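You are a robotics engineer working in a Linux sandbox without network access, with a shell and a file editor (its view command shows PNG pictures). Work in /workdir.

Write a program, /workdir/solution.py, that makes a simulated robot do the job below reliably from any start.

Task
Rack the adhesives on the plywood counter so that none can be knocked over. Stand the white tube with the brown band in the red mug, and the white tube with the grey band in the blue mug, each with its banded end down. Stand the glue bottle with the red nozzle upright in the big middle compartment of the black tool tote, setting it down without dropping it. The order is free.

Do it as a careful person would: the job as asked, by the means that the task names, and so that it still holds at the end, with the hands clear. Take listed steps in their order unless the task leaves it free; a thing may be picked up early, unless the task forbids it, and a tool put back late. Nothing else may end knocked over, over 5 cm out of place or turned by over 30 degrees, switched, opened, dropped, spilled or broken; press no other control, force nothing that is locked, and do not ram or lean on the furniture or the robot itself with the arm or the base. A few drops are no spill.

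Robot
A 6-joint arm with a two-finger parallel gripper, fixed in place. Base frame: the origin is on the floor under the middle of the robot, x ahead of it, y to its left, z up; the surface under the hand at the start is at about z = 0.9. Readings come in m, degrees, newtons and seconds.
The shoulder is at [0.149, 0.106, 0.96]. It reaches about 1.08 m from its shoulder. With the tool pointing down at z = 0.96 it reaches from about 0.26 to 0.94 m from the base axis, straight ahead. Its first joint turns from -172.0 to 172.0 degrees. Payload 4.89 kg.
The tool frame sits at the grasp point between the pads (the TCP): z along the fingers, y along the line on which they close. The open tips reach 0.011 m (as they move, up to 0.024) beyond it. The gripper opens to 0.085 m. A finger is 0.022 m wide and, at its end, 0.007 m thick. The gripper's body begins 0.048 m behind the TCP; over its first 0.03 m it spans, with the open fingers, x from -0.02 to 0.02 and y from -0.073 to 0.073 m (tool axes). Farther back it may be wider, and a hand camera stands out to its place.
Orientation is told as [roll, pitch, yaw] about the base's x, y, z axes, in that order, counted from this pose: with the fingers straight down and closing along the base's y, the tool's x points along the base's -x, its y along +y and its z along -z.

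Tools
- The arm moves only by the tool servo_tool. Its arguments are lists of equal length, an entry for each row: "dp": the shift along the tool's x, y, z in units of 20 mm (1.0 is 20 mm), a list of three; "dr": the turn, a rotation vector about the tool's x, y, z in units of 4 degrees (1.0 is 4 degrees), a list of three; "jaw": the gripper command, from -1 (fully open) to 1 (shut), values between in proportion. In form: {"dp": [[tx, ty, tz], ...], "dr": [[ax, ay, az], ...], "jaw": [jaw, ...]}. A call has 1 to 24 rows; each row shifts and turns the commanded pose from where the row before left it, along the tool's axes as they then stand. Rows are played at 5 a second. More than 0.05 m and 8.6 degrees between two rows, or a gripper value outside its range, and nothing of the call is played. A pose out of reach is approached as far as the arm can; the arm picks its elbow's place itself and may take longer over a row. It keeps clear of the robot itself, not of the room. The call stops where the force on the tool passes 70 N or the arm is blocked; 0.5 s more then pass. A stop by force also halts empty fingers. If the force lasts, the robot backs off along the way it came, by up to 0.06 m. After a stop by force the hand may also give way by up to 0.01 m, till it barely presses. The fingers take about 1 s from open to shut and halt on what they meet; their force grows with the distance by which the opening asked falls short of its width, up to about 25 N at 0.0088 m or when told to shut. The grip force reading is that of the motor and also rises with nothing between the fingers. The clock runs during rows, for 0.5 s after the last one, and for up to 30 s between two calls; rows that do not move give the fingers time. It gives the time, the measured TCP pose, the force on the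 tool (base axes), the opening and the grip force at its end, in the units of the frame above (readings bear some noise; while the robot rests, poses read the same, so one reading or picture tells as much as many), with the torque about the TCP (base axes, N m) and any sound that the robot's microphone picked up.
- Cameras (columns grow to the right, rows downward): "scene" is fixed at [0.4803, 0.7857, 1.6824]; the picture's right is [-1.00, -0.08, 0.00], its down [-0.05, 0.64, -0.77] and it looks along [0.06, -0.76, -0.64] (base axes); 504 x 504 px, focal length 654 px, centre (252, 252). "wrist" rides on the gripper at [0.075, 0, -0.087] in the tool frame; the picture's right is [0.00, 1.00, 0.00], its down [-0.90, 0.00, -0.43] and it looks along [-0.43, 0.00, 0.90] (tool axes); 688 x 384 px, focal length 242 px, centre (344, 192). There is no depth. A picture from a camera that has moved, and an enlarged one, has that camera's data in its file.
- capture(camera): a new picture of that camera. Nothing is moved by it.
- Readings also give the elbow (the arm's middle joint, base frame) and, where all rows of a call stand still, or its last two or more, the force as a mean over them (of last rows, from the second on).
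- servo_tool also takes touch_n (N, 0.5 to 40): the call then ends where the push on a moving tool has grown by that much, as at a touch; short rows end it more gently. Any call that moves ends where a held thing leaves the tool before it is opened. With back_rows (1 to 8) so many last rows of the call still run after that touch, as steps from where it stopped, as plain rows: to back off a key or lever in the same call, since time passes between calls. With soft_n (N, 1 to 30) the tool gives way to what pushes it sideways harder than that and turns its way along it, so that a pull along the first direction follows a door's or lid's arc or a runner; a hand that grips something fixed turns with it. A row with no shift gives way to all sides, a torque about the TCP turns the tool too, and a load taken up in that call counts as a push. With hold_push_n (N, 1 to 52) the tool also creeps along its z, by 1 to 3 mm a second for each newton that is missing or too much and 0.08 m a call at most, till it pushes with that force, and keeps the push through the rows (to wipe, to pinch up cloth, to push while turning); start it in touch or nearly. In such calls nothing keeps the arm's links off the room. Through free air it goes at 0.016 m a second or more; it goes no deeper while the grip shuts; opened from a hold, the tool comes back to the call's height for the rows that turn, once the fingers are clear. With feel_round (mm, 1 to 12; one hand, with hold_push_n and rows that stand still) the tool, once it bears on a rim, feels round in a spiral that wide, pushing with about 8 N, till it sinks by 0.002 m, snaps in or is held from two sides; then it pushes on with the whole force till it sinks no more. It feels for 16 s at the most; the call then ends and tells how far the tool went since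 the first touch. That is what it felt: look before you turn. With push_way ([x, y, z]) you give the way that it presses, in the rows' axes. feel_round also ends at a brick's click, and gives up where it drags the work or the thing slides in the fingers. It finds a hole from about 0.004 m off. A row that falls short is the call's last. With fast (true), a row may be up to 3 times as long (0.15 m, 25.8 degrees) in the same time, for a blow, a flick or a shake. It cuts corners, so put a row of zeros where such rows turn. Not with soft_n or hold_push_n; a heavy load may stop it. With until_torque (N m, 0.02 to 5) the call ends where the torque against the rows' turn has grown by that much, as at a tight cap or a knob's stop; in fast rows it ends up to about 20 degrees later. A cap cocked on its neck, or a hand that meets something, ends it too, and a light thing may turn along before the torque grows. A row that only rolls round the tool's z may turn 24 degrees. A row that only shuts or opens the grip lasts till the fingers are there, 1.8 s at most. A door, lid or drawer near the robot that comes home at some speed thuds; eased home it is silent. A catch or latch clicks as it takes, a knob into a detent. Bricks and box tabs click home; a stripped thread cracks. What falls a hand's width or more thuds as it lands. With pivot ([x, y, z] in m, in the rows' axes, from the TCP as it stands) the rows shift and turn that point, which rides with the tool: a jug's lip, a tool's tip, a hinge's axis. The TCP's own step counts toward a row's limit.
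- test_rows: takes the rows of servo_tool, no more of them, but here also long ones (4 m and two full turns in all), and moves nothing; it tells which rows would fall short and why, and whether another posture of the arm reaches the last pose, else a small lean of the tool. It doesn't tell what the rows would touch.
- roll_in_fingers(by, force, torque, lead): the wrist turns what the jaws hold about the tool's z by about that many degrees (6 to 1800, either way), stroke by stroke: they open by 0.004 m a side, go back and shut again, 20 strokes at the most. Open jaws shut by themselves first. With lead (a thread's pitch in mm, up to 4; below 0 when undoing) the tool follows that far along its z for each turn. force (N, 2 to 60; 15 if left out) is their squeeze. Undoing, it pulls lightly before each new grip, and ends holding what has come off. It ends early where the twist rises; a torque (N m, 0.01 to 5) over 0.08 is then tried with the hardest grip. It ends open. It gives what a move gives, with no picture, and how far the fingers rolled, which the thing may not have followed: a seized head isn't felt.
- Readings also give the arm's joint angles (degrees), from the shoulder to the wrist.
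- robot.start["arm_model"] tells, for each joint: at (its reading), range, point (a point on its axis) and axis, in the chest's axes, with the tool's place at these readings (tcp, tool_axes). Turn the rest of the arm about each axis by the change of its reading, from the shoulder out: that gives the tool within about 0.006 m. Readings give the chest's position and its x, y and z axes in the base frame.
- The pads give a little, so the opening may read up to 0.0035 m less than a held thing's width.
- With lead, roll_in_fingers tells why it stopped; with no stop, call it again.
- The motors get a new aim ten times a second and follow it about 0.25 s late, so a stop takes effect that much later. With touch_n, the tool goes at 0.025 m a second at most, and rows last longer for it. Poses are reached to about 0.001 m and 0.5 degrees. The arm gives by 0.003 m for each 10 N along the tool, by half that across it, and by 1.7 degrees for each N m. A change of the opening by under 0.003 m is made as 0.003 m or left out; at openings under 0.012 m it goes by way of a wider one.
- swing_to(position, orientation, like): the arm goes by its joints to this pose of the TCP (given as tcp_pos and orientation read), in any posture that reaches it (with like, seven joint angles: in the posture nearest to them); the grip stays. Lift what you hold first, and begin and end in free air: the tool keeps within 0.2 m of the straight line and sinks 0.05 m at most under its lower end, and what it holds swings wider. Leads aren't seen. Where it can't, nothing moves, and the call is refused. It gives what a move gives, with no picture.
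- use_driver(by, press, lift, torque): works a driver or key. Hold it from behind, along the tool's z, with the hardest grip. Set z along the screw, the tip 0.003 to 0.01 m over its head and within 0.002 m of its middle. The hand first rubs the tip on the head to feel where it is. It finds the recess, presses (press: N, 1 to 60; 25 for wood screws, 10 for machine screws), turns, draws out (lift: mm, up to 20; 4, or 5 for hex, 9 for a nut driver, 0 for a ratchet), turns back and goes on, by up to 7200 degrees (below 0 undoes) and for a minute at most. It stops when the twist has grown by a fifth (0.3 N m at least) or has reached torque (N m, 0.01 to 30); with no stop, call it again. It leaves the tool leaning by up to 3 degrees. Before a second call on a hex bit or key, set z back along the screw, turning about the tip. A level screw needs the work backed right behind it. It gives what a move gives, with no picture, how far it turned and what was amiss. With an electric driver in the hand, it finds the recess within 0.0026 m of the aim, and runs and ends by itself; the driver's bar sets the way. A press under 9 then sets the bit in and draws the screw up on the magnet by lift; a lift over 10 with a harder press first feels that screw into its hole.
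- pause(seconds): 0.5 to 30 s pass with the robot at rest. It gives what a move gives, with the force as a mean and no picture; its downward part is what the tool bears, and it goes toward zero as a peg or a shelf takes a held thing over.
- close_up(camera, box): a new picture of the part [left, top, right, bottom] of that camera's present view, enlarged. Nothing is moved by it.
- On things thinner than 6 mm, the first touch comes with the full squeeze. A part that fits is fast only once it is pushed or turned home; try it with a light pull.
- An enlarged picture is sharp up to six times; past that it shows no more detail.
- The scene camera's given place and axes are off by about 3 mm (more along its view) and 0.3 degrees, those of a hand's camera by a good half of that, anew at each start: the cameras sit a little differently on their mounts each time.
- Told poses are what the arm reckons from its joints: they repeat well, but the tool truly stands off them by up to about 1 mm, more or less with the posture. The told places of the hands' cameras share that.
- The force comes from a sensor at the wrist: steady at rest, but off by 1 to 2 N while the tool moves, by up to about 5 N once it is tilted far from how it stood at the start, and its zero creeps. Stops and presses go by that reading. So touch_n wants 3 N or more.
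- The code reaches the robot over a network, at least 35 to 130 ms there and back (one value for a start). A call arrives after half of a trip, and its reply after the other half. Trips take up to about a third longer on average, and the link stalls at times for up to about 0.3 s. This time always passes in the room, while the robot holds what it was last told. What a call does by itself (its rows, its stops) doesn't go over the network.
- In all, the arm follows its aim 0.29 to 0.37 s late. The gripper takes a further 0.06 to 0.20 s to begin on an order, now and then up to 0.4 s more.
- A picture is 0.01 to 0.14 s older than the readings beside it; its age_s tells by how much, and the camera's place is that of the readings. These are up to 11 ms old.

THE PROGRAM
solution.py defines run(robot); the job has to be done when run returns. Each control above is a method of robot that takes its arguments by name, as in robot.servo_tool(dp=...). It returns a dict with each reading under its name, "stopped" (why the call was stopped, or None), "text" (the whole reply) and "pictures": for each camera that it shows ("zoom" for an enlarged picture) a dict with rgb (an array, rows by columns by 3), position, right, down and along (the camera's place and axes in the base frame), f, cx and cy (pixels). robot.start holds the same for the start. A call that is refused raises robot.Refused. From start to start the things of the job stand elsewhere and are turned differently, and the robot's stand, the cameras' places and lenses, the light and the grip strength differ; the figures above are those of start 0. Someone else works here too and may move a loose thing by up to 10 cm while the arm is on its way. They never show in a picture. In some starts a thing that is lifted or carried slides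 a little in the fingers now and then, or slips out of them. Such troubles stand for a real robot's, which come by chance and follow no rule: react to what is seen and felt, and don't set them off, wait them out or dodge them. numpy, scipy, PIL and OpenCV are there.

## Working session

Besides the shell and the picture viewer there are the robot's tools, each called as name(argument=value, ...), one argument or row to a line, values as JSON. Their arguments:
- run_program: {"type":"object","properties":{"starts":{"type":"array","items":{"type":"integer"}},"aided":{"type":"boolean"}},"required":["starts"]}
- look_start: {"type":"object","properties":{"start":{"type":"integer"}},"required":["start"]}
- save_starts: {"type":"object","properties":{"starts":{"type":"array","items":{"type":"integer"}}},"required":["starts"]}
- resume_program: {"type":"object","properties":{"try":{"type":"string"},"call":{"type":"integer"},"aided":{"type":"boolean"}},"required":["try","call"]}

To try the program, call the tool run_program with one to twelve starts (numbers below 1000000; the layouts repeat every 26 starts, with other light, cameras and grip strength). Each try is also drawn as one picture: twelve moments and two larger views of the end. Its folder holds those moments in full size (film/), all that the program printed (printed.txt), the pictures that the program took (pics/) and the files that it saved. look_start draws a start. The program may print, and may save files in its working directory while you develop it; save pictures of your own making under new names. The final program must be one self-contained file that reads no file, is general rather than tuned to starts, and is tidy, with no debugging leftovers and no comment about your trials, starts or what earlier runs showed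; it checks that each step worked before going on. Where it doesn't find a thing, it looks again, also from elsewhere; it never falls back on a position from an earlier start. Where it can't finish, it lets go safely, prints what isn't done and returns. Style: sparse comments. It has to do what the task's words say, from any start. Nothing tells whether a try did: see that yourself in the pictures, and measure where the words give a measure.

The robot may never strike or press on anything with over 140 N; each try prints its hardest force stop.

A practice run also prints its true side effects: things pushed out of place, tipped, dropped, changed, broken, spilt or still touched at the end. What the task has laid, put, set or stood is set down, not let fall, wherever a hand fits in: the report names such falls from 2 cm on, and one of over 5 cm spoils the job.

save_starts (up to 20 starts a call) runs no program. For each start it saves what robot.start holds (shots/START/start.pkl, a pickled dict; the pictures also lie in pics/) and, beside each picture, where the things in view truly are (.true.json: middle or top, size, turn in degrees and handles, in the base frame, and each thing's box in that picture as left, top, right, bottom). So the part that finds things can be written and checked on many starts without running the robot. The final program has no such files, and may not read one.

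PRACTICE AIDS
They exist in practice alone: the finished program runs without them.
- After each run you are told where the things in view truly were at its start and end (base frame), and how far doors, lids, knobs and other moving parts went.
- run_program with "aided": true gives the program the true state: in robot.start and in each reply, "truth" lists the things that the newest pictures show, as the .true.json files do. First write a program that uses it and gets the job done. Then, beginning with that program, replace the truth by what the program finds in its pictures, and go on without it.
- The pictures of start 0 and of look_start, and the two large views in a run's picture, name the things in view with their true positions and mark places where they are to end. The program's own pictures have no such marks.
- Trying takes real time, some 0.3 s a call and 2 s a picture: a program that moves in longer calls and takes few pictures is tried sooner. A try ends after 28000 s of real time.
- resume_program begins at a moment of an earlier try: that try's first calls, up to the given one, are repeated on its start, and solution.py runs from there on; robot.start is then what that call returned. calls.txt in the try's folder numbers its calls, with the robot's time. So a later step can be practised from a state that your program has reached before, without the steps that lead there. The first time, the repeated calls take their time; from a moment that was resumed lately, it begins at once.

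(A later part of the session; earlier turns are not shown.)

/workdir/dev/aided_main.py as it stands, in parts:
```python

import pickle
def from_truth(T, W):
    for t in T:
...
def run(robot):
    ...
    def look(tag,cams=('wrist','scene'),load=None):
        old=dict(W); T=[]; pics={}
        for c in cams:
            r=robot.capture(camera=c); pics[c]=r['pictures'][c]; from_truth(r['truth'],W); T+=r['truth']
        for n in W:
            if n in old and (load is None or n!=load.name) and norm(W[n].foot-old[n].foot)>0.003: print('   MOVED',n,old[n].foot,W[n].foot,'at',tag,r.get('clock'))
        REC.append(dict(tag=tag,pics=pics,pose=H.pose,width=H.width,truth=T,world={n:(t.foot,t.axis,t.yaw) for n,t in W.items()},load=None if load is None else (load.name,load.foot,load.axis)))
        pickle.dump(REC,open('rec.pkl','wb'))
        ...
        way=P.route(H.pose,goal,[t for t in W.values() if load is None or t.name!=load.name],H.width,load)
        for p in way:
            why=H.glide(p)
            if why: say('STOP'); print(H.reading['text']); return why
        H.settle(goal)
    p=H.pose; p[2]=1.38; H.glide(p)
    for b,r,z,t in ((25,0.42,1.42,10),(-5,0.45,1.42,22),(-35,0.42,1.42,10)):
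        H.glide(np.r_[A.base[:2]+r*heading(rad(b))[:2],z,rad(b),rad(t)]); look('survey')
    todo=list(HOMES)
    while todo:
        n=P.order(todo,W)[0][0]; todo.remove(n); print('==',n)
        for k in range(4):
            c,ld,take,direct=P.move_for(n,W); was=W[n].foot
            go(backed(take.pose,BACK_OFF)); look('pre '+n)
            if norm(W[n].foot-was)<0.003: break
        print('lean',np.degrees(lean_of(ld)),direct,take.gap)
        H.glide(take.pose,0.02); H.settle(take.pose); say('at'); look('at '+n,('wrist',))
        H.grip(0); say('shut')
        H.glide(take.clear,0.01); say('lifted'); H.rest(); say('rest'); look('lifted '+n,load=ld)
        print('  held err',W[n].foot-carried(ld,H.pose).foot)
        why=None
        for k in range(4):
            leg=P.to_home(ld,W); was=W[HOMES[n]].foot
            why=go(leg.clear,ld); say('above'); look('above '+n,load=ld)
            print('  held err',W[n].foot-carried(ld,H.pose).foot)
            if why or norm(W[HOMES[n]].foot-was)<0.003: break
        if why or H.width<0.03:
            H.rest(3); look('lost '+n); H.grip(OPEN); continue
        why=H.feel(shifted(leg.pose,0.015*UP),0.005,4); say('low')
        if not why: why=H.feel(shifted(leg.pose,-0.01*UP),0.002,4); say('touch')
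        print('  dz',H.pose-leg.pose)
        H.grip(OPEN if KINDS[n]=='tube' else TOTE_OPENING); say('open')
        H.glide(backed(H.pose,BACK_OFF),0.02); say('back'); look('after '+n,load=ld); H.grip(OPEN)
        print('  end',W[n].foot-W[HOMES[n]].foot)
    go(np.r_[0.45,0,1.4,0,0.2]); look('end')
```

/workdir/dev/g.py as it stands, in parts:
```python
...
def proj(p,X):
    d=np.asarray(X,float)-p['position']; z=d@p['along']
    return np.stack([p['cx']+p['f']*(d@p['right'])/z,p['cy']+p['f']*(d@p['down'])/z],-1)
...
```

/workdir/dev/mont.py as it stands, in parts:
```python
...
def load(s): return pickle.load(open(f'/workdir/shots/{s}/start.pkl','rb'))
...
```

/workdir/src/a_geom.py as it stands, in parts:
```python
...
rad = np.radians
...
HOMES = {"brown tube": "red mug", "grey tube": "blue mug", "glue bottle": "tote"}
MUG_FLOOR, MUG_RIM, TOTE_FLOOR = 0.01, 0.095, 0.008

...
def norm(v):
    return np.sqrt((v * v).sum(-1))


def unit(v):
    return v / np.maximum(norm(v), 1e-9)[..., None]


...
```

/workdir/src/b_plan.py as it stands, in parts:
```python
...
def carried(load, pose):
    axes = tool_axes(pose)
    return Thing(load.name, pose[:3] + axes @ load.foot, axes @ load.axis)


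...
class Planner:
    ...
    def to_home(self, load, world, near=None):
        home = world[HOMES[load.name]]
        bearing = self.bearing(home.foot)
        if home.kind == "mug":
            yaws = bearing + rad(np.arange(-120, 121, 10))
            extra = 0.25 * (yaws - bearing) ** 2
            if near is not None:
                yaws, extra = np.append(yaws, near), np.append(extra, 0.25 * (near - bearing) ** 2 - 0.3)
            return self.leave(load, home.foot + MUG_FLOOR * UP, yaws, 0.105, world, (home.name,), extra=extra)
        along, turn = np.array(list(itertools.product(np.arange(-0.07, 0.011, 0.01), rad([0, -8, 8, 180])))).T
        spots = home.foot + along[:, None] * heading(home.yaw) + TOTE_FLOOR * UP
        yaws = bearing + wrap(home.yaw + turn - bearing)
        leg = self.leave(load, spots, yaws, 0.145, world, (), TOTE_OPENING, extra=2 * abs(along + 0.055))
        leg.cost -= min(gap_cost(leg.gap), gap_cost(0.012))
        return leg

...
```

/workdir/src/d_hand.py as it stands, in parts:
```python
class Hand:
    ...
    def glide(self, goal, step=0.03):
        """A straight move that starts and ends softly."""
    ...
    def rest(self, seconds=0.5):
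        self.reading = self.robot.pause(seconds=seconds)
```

View /workdir/dev/a.png

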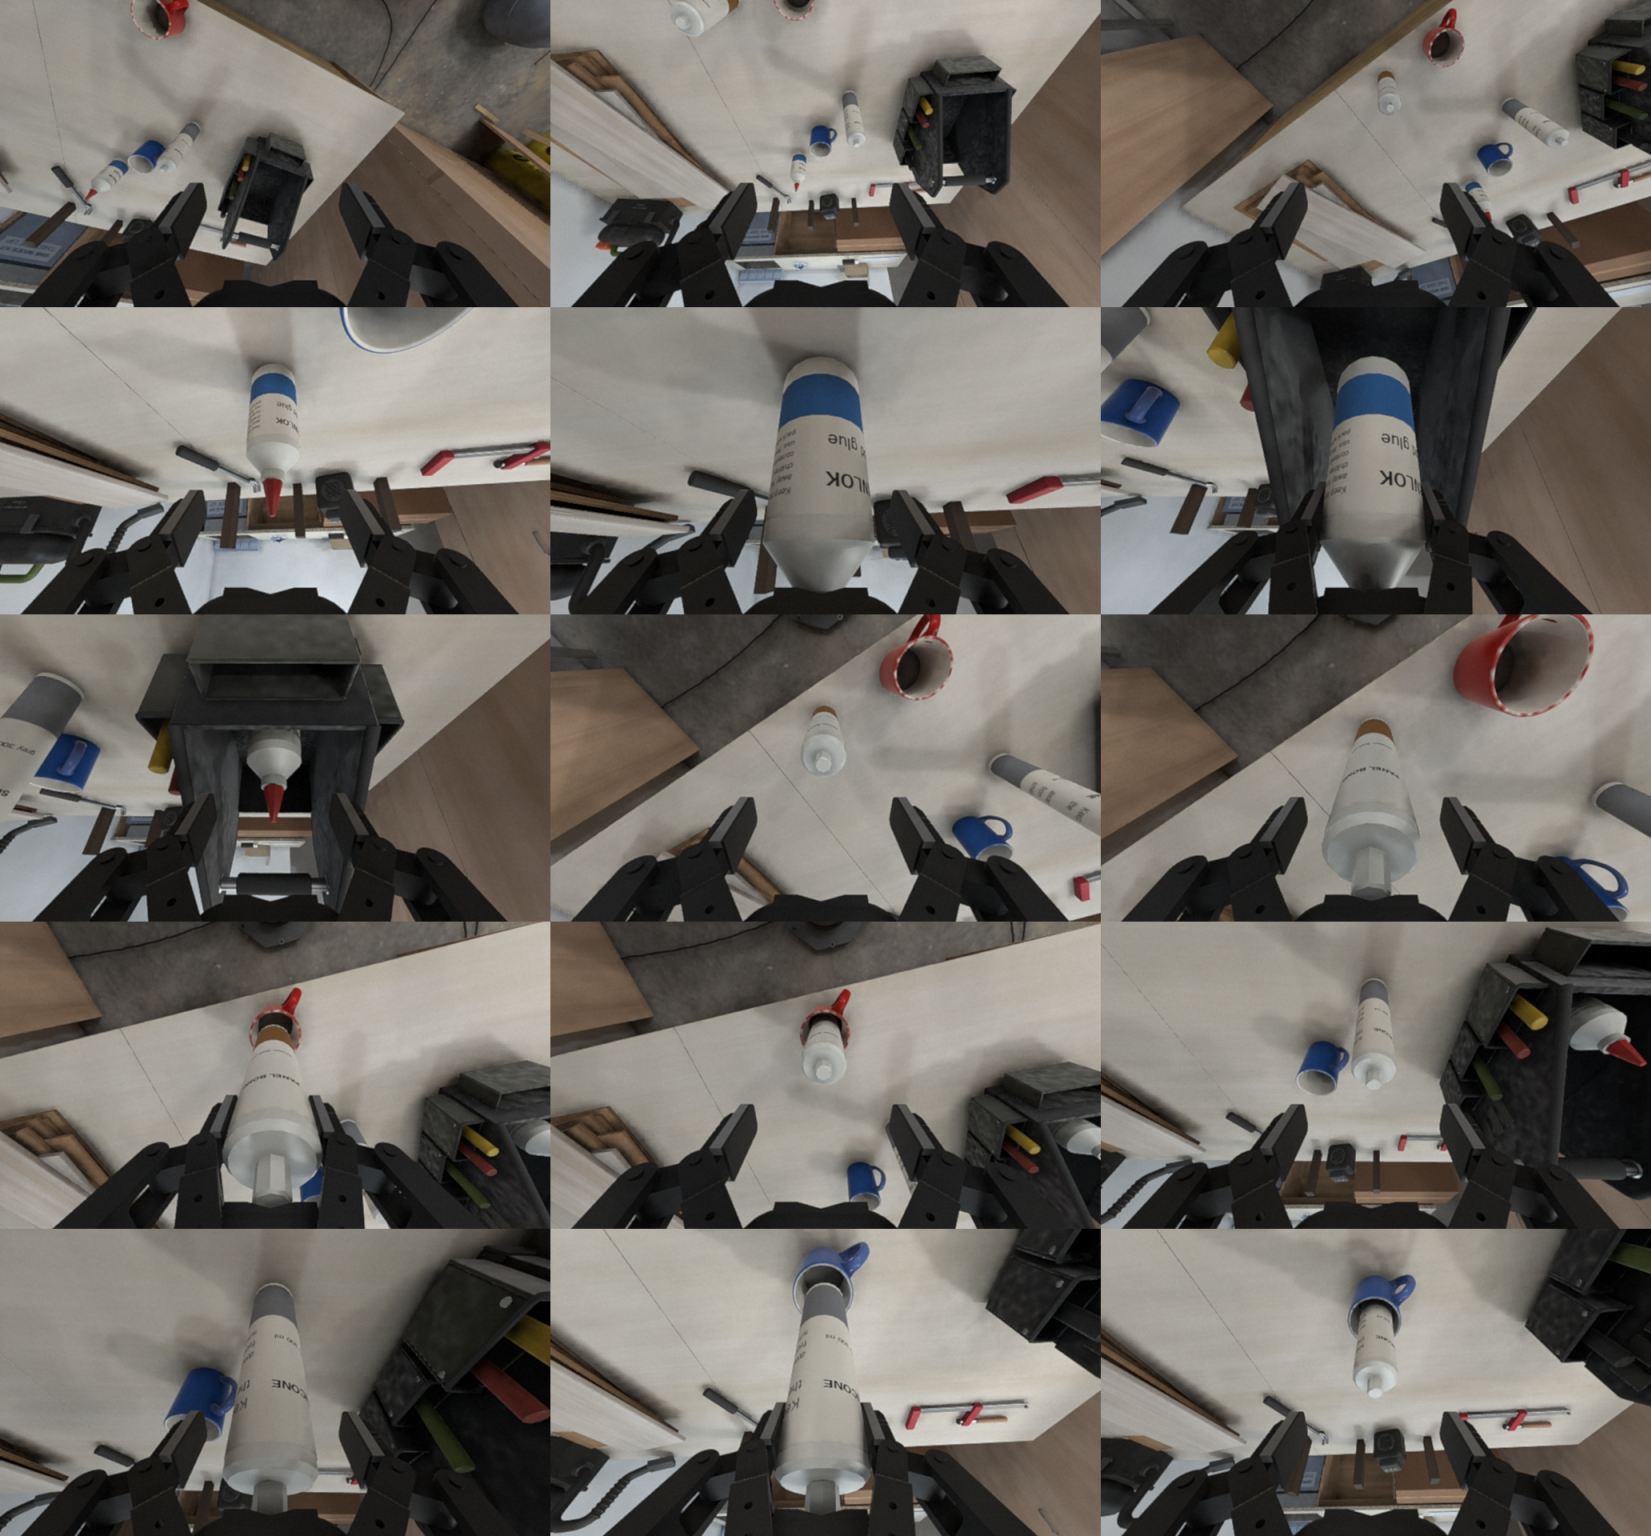

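```bash
cd /workdir; python3 - <<'E'
s=open('dev/aided_main.py').read()
s=s.replace("import pickle\n","""import pickle, builtins
LOG=open('log.txt','w')
def print(*a):
    t=' '.join(map(str,a)); LOG.write(t+'\\n'); LOG.flush()
    if any(k in t for k in ('MOVED','TILTED','STOP','SLID','LOST')): builtins.print(t[:260])
""")
s=s.replace("    todo=list(HOMES)\n","""    for y in (0.35,0.25,0.45):
        if 'tote' not in W: H.glide(np.r_[0.55,y,1.38,0,rad(10)]); look('survey')
    todo=list(HOMES)\n""")
s=s.replace("print('  held err',W[n].foot-carried(ld,H.pose).foot)","print('  SLID' if norm(W[n].foot-carried(ld,H.pose).foot)>0.0035 else '  held err',n,W[n].foot-carried(ld,H.pose).foot)")
s=s.replace("H.rest(3); look('lost '+n)","print('LOST',n); H.rest(3); look('lost '+n)")
open('dev/aided_main.py','w').write(s)
E
sed -i 's/MUG_FLOOR, MUG_RIM, TOTE_FLOOR = 0.01,/MUG_FLOOR, MUG_RIM, TOTE_FLOOR = 0.007,/' src/a_geom.py; sed -i 's/yaws, 0.105, world/yaws, 0.11, world/' src/b_plan.py
cat src/a_geom.py src/b_plan.py src/d_hand.py dev/aided_main.py > solution.py
```

```text
(no output)
```

run_program(
  starts=[2,9,10,11,12,13,14,15,16,17,18,19],
  aided=true,
)

```text
start 2: the program ran to its end; ended at 152 s after 90 calls; force stops 0; side effects: none; picture: runs/008_start2/film.png
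truly, at the start (base frame, m): panel bond cartridge middle [0.339, -0.216, 1.014], turned -26.0 degrees; mug middle [0.385, 0.33, 0.947], turned 77.0 degrees; silicone cartridge middle [0.591, 0.194, 1.014], turned -128.0 degrees; mug middle [0.492, -0.019, 0.947], turned -115.0 degrees; glue bottle middle [1.083, 0.01, 0.992], turned 87.0 degrees
truly, at the end (base frame, m): panel bond cartridge middle [0.381, 0.311, 1.021], turned 56.0 degrees; mug middle [0.385, 0.33, 0.947], turned 77.0 degrees; silicone cartridge middle [0.5, -0.003, 1.021], turned -148.0 degrees; mug middle [0.492, -0.019, 0.947], turned -115.0 degrees; glue bottle middle [0.606, 0.478, 1.0], turned 86.0 degrees

start 9: the program ran to its end; ended at 137 s after 84 calls; force stops 0; side effects: none; picture: runs/008_start9/film.png
truly, at the start (base frame, m): panel bond cartridge middle [0.622, -0.336, 1.014], turned 2.0 degrees; mug middle [0.446, 0.237, 0.947], turned -170.0 degrees; silicone cartridge middle [0.754, 0.001, 1.014], turned -20.0 degrees; mug middle [0.886, -0.131, 0.947], turned -145.0 degrees; glue bottle middle [1.032, -0.115, 0.992], turned -109.0 degrees; nut driver middle [0.68, 0.269, 0.983], turned 0.0 degrees
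truly, at the end (base frame, m): panel bond cartridge middle [0.464, 0.239, 1.021], turned 63.0 degrees; mug middle [0.446, 0.237, 0.947], turned -170.0 degrees; silicone cartridge middle [0.899, -0.12, 1.021], turned -29.0 degrees; mug middle [0.886, -0.131, 0.947], turned -145.0 degrees; glue bottle middle [0.706, 0.378, 1.0], turned -143.0 degrees

start 10: the program ran to its end; ended at 129 s after 84 calls; force stops 0; side effects: none; picture: runs/008_start10/film.png
truly, at the start (base frame, m): panel bond cartridge middle [0.404, 0.046, 1.014], turned 10.0 degrees; mug middle [0.509, -0.138, 0.947], turned -14.0 degrees; silicone cartridge middle [0.769, -0.104, 1.014], turned 162.0 degrees; mug middle [0.726, 0.064, 0.947], turned -104.0 degrees; glue bottle middle [0.918, -0.131, 0.992], turned -145.0 degrees
truly, at the end (base frame, m): panel bond cartridge middle [0.491, -0.133, 1.021], turned -15.0 degrees; mug middle [0.509, -0.138, 0.947], turned -14.0 degrees; silicone cartridge middle [0.73, 0.083, 1.021], turned 176.0 degrees; mug middle [0.726, 0.064, 0.947], turned -104.0 degrees; glue bottle middle [0.705, 0.429, 1.0], turned -136.0 degrees

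start 11: the program ran to its end; ended at 130 s after 86 calls; force stops 0; side effects: none; picture: runs/008_start11/film.png
truly, at the start (base frame, m): panel bond cartridge middle [0.389, -0.165, 1.014], turned -69.0 degrees; mug middle [0.354, 0.016, 0.947], turned -54.0 degrees; silicone cartridge middle [0.815, -0.194, 1.014], turned -154.0 degrees; mug middle [0.895, -0.074, 0.947], turned -16.0 degrees; glue bottle middle [0.717, -0.161, 0.992], turned -124.0 degrees; tool tote top [0.655, 0.379, 0.908], turned 0.0 degrees
truly, at the end (base frame, m): panel bond cartridge middle [0.343, 0.03, 1.021], turned -36.0 degrees; mug middle [0.354, 0.016, 0.947], turned -54.0 degrees; silicone cartridge middle [0.878, -0.069, 1.021], turned -144.0 degrees; mug middle [0.895, -0.074, 0.947], turned -16.0 degrees; glue bottle middle [0.605, 0.38, 1.0], turned -111.0 degrees; tool tote top [0.655, 0.379, 0.908], turned 0.0 degrees

start 12: the program ran to its end; ended at 139 s after 85 calls; force stops 0; side effects: none; picture: runs/008_start12/film.png
truly, at the start (base frame, m): panel bond cartridge middle [0.526, -0.111, 1.014], turned 22.0 degrees; mug middle [0.624, 0.131, 0.947], turned 1.0 degrees; silicone cartridge middle [0.63, -0.28, 1.014], turned -78.0 degrees; mug middle [0.778, -0.066, 0.947], turned -4.0 degrees; glue bottle middle [0.947, -0.216, 0.992], turned 100.0 degrees
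truly, at the end (base frame, m): panel bond cartridge middle [0.604, 0.131, 1.021], turned 48.0 degrees; mug middle [0.624, 0.131, 0.947], turned 1.0 degrees; silicone cartridge middle [0.758, -0.065, 1.021], turned -57.0 degrees; mug middle [0.778, -0.066, 0.947], turned -4.0 degrees; glue bottle middle [0.705, 0.38, 1.0], turned 104.0 degrees

start 13: the program ran to its end; ended at 133 s after 83 calls; force stops 0; side effects: none; picture: runs/008_start13/film.png
truly, at the start (base frame, m): panel bond cartridge middle [0.154, -0.498, 1.014], turned -166.0 degrees; mug middle [0.528, -0.253, 0.947], turned 150.0 degrees; silicone cartridge middle [0.251, -0.339, 1.014], turned 27.0 degrees; mug middle [0.707, -0.501, 0.947], turned 6.0 degrees; glue bottle middle [0.753, -0.733, 0.992], turned -42.0 degrees; tool tote top [0.802, -0.125, 0.908], turned -45.0 degrees; nut driver middle [0.671, -0.149, 0.983], turned -45.0 degrees; nut driver middle [0.699, -0.178, 0.987], turned -45.0 degrees; nut driver middle [0.756, -0.234, 0.991], turned -45.0 degrees
truly, at the end (base frame, m): panel bond cartridge middle [0.545, -0.26, 1.021], turned -115.0 degrees; mug middle [0.528, -0.253, 0.947], turned 150.0 degrees; silicone cartridge middle [0.689, -0.501, 1.021], turned 69.0 degrees; mug middle [0.707, -0.501, 0.947], turned 6.0 degrees; glue bottle middle [0.767, -0.09, 1.0], turned -41.0 degrees

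start 14: the program ran to its end; ended at 129 s after 82 calls; force stops 0; side effects: none; picture: runs/008_start14/film.png
truly, at the start (base frame, m): panel bond cartridge middle [0.665, -0.167, 1.014], turned 157.0 degrees; mug middle [0.577, 0.19, 0.947], turned -176.0 degrees; silicone cartridge middle [0.524, -0.05, 1.014], turned 60.0 degrees; mug middle [0.827, 0.24, 0.947], turned 80.0 degrees; glue bottle middle [1.007, -0.041, 0.992], turned 0.0 degrees; tool tote top [0.655, 0.479, 0.908], turned 0.0 degrees; nut driver middle [0.58, 0.369, 0.983], turned 0.0 degrees; nut driver middle [0.62, 0.369, 0.987], turned 0.0 degrees; nut driver middle [0.7, 0.369, 0.991], turned 0.0 degrees; tool tote middle [0.675, 0.479, 1.042], turned 0.0 degrees; nut driver middle [0.795, 0.369, 0.995], turned 0.0 degrees
truly, at the end (base frame, m): panel bond cartridge middle [0.597, 0.191, 1.021], turned -169.0 degrees; mug middle [0.577, 0.19, 0.947], turned -176.0 degrees; silicone cartridge middle [0.824, 0.222, 1.021], turned 82.0 degrees; mug middle [0.827, 0.24, 0.947], turned 80.0 degrees; glue bottle middle [0.606, 0.479, 1.0], turned 3.0 degrees; tool tote top [0.655, 0.479, 0.908], turned 0.0 degrees

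start 15: the program ran to its end; ended at 137 s after 87 calls; force stops 0; side effects: none; picture: runs/008_start15/film.png
truly, at the start (base frame, m): panel bond cartridge middle [0.478, -0.109, 1.014], turned -55.0 degrees; mug middle [0.422, 0.062, 0.947], turned 132.0 degrees; silicone cartridge middle [0.503, -0.262, 1.014], turned 58.0 degrees; mug middle [0.642, -0.005, 0.947], turned -5.0 degrees; glue bottle middle [0.977, -0.001, 0.992], turned 39.0 degrees; tool tote top [0.705, 0.379, 0.908], turned 0.0 degrees; nut driver middle [0.63, 0.269, 0.983], turned 0.0 degrees; nut driver middle [0.67, 0.269, 0.987], turned 0.0 degrees; nut driver middle [0.75, 0.269, 0.991], turned 0.0 degrees; tool tote middle [0.725, 0.379, 1.042], turned 0.0 degrees
truly, at the end (base frame, m): panel bond cartridge middle [0.435, 0.05, 1.021], turned -33.0 degrees; mug middle [0.422, 0.062, 0.947], turned 132.0 degrees; silicone cartridge middle [0.623, -0.005, 1.021], turned 88.0 degrees; mug middle [0.642, -0.005, 0.947], turned -5.0 degrees; glue bottle middle [0.654, 0.379, 1.0], turned 39.0 degrees; tool tote top [0.705, 0.379, 0.908], turned 0.0 degrees

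start 16: the program ran to its end; ended at 145 s after 85 calls; force stops 0; side effects: none; picture: runs/008_start16/film.png
truly, at the start (base frame, m): panel bond cartridge middle [0.613, -0.527, 1.014], turned -145.0 degrees; mug middle [0.54, 0.025, 0.947], turned 22.0 degrees; silicone cartridge middle [0.561, -0.215, 1.014], turned 7.0 degrees; mug middle [0.963, -0.067, 0.947], turned -35.0 degrees; glue bottle middle [1.035, -0.205, 0.992], turned -30.0 degrees; nut driver middle [0.73, 0.119, 0.983], turned 0.0 degrees; nut driver middle [0.77, 0.119, 0.987], turned 0.0 degrees; nut driver middle [0.85, 0.119, 0.991], turned 0.0 degrees; tool tote middle [0.825, 0.229, 1.042], turned 0.0 degrees
truly, at the end (base frame, m): panel bond cartridge middle [0.524, 0.019, 1.021], turned -99.0 degrees; mug middle [0.54, 0.025, 0.947], turned 22.0 degrees; silicone cartridge middle [0.947, -0.056, 1.021], turned 27.0 degrees; mug middle [0.963, -0.067, 0.947], turned -35.0 degrees; glue bottle middle [0.755, 0.229, 1.0], turned -18.0 degrees

start 17: the program ran to its end; ended at 127 s after 81 calls; force stops 0; side effects: none; picture: runs/008_start17/film.png
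truly, at the start (base frame, m): panel bond cartridge middle [0.573, -0.28, 1.014], turned 92.0 degrees; mug middle [0.378, 0.159, 0.947], turned -126.0 degrees; silicone cartridge middle [0.439, -0.223, 1.014], turned 84.0 degrees; mug middle [0.856, -0.044, 0.947], turned -176.0 degrees; glue bottle middle [0.806, 0.136, 0.992], turned 12.0 degrees
truly, at the end (base frame, m): panel bond cartridge middle [0.39, 0.175, 1.021], turned 148.0 degrees; mug middle [0.378, 0.159, 0.947], turned -126.0 degrees; silicone cartridge middle [0.875, -0.043, 1.021], turned 112.0 degrees; mug middle [0.856, -0.044, 0.947], turned -176.0 degrees; glue bottle middle [0.606, 0.429, 1.0], turned 1.0 degrees

start 18: the program ran to its end; ended at 142 s after 84 calls; force stops 0; side effects: none; picture: runs/008_start18/film.png
truly, at the start (base frame, m): panel bond cartridge middle [0.307, -0.318, 1.014], turned -107.0 degrees; mug middle [0.344, -0.047, 0.947], turned 74.0 degrees; silicone cartridge middle [0.573, -0.316, 1.014], turned 147.0 degrees; mug middle [0.827, -0.218, 0.947], turned -161.0 degrees; glue bottle middle [1.002, -0.113, 0.992], turned -176.0 degrees
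truly, at the end (base frame, m): panel bond cartridge middle [0.339, -0.068, 1.021], turned -68.0 degrees; mug middle [0.344, -0.047, 0.947], turned 74.0 degrees; silicone cartridge middle [0.845, -0.212, 1.021], turned 163.0 degrees; mug middle [0.827, -0.218, 0.947], turned -161.0 degrees; glue bottle middle [0.606, 0.279, 1.0], turned -170.0 degrees; tool tote top [0.655, 0.279, 0.908], turned 0.0 degrees
truly, parts that move: first clamp pad slides from 0 (shut) to 12 (open) mm: 0 at the start, 0 to 0 on the way, 0 at the end; first clamp jaw slides from 0 (shut) to 70 (open) mm: 0 at the start, 0 to 0 on the way, 0 at the end

start 19: the program ran to its end; ended at 130 s after 81 calls; force stops 0; side effects: none; picture: runs/008_start19/film.png
truly, at the start (base frame, m): panel bond cartridge middle [0.509, -0.171, 1.014], turned -178.0 degrees; mug middle [0.357, -0.208, 0.947], turned -96.0 degrees; silicone cartridge middle [0.688, -0.39, 1.014], turned 110.0 degrees; mug middle [0.769, 0.046, 0.947], turned -57.0 degrees; glue bottle middle [1.03, -0.153, 0.992], turned 149.0 degrees; tool tote top [0.705, 0.329, 0.908], turned 0.0 degrees; nut driver middle [0.63, 0.219, 0.983], turned 0.0 degrees; nut driver middle [0.67, 0.219, 0.987], turned 0.0 degrees; nut driver middle [0.75, 0.219, 0.991], turned 0.0 degrees; tool tote middle [0.725, 0.329, 1.042], turned 0.0 degrees; nut driver middle [0.845, 0.218, 0.995], turned 0.0 degrees
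truly, at the end (base frame, m): panel bond cartridge middle [0.358, -0.188, 1.021], turned 170.0 degrees; mug middle [0.357, -0.208, 0.947], turned -96.0 degrees; silicone cartridge middle [0.757, 0.062, 1.021], turned 147.0 degrees; mug middle [0.769, 0.046, 0.947], turned -57.0 degrees; glue bottle middle [0.655, 0.329, 1.0], turned 158.0 degrees
```

```bash
cd /workdir; cat > dev/data.py <<'E'
import sys,glob,pickle,types,numpy as np,cv2
sys.path[:0]=['/workdir/dev']
from g import proj
def module(parts=('a_geom','b_plan','c_see')):
    src=''.join(open(f'/workdir/src/{p}.py').read() for p in parts)
    M=types.ModuleType('M'); sys.modules['M']=M; open('/tmp/M.py','w').write(src); exec(compile(src,'/tmp/M.py','exec'),M.__dict__); return M
def runs(pat='00[678]_start*'):
    for d in sorted(glob.glob('/workdir/runs/'+pat)):
        try: R=pickle.load(open(d+'/rec.pkl','rb'))
        except Exception: continue
        if len(R)>10: yield d.split('/')[-1],R
E
cat > dev/col.py <<'E'
from data import *
M=module(('a_geom',))
np.set_printoptions(precision=2,suppress=True,linewidth=170)
S={}
cls={'red':('red mug',.039,.02,.08),'bluemug':('blue mug',.039,.02,.08),'brown':('brown tube',.024,.02,.065),'grey':('grey tube',.024,.02,.065),'bband':('glue bottle',.03,.028,.046),'nozzle':('glue bottle',.007,.16,.172),'label':('grey tube',.024,.09,.19)}
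for name,R in runs():
    refs={}
    for c in ('wrist','scene'):
        L=[]
        for r in R[:3]:
            p=r['pics'][c]; F=np.array([w[0] for n,w in R[3]['world'].items() if n!='tote'])
            X=np.random.dirichlet(np.ones(5)*.4,2000)@F; uv=proj(p,X).astype(int); h,w=p['rgb'].shape[:2]
            ok=(uv[:,0]>=0)&(uv[:,0]<w)&(uv[:,1]>=0)&(uv[:,1]<h); L.append(p['rgb'][uv[ok,1],uv[ok,0]])
        L=np.concatenate(L).astype(float); Y=L.sum(1); lo,hi=np.percentile(Y,[55,85]); refs[c]=np.median(L[(Y>=lo)&(Y<=hi)],0)
        S.setdefault('counter',[]).append(L[(Y>0.55*hi)][::20]/refs[c])
    print(name,refs['wrist'],refs['scene'],end=' | ')
    for r in R[:4]:
      for c,p in r['pics'].items():
        im=cv2.GaussianBlur(p['rgb'].astype(np.float32),(0,0),0.7)/refs[c]
        for k,(n,rr,h0,h1) in cls.items():
            f=R[3]['world'][n][0]; v=M.unit((p['position']-f)*[1,1,0]); s=np.cross(M.UP,v)
            if M.norm((p['position']-f)[:2])<0.25: continue
            ph=np.random.uniform(-.6,.6,12); X=f+np.random.uniform(h0,h1,(12,1))*M.UP+rr*(np.cos(ph)[:,None]*v+np.sin(ph)[:,None]*s)
            uv=proj(p,X).astype(int); h,w=im.shape[:2]
            if ((uv[:,0]>=0)&(uv[:,0]<w)&(uv[:,1]>=0)&(uv[:,1]<(h if c=='scene' else 228))).all(): S.setdefault(k,[]).append(im[uv[:,1],uv[:,0]])
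print()
im=np.full((700,1500,3),255,np.uint8)
col=dict(counter=(150,200,200),red=(0,0,255),bluemug=(255,0,0),brown=(0,100,170),grey=(60,60,60),bband=(255,200,0),nozzle=(255,0,255),label=(0,200,0))
for k,v in S.items():
    v=np.concatenate(v); Y=v.mean(1); a=(v[:,0]-v[:,1])/Y; b=(v[:,2]-v[:,1])/Y
    print(k,len(v),'Y',np.percentile(Y,[3,10,50,90,97]),'a',np.percentile(a,[3,10,50,90,97]),'b',np.percentile(b,[3,10,50,90,97]))
    for y,aa,bb in zip(Y,a,b):
        cv2.circle(im,(int(280+aa*180),int(500-bb*300)),1,col[k],-1)
        cv2.circle(im,(int(800+y*500),int(500-(bb-aa)*700)),1,col[k],-1)
cv2.imwrite('/workdir/dev/a.png',im)
E
cd dev; python3 col.py
```

```text
006_start0 [210. 198. 183.] [175. 167. 155.] | 007_start1 [142. 136. 125.] [141. 150. 145.] | 007_start3 [169. 164. 159.] [159. 150. 142.] | 007_start4 [162. 165. 159.] [160. 156. 147.] | 007_start5 [155. 151. 142.] [178. 175. 165.] | 007_start6 [166. 155. 146.] [144. 138. 130.] | 007_start7 [133. 139. 138.] [139. 147. 146.] | 007_start8 [186. 181. 177.] [164. 169. 171.] | 008_start10 [179. 175. 171.] [148. 143. 138.] | 008_start11 [173. 165. 151.] [179. 172. 159.] | 008_start12 [145. 140. 129.] [140. 138. 128.] | 008_start13 [177. 174. 165.] [174. 173. 167.] | 008_start14 [181. 170. 155.] [190. 179. 162.] | 008_start15 [181. 175. 164.] [154. 147. 139.] | 008_start16 [180. 166. 152.] [162. 158. 146.] | 008_start17 [151. 153. 155.] [163. 162. 164.] | 008_start18 [150. 142. 131.] [156. 141. 130.] | 008_start19 [154. 145. 136.] [149. 143. 132.] | 008_start2 [165. 164. 161.] [156. 152. 146.] | 008_start9 [166. 159. 149.] [156. 154. 146.] | 
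counter 10135 Y [0.67 0.79 0.97 1.07 1.12] a [-0.03 -0.02 -0.    0.01  0.03] b [-0.03 -0.02 -0.    0.02  0.05]
brown 1296 Y [0.35 0.39 0.45 0.5  0.52] a [0.31 0.36 0.39 0.41 0.42] b [-0.42 -0.41 -0.38 -0.35 -0.27]
grey 1488 Y [0.33 0.47 0.58 0.66 0.87] a [-0.07 -0.06 -0.04 -0.02 -0.01] b [0.03 0.06 0.09 0.11 0.12]
bband 1536 Y [0.21 0.37 0.5  0.6  0.85] a [-0.44 -0.43 -0.4  -0.05 -0.02] b [0.06 0.1  0.56 0.6  0.61]
nozzle 1284 Y [0.36 0.4  0.49 0.68 1.06] a [0.06 0.46 1.16 1.29 1.32] b [-0.04 -0.03 -0.01  0.02  0.03]
label 1368 Y [0.76 0.9  1.07 1.16 1.19] a [-0.04 -0.03 -0.02 -0.    0.  ] b [-0.02 -0.01  0.    0.02  0.04]
red 1140 Y [0.23 0.26 0.36 0.43 0.47] a [0.86 1.15 1.6  1.74 1.8 ] b [-0.11 -0.08 -0.05 -0.02 -0.01]
bluemug 1704 Y [0.28 0.31 0.4  0.48 0.56] a [-0.49 -0.47 -0.42 -0.18 -0.03] b [0.06 0.5  0.83 0.91 0.94]
```

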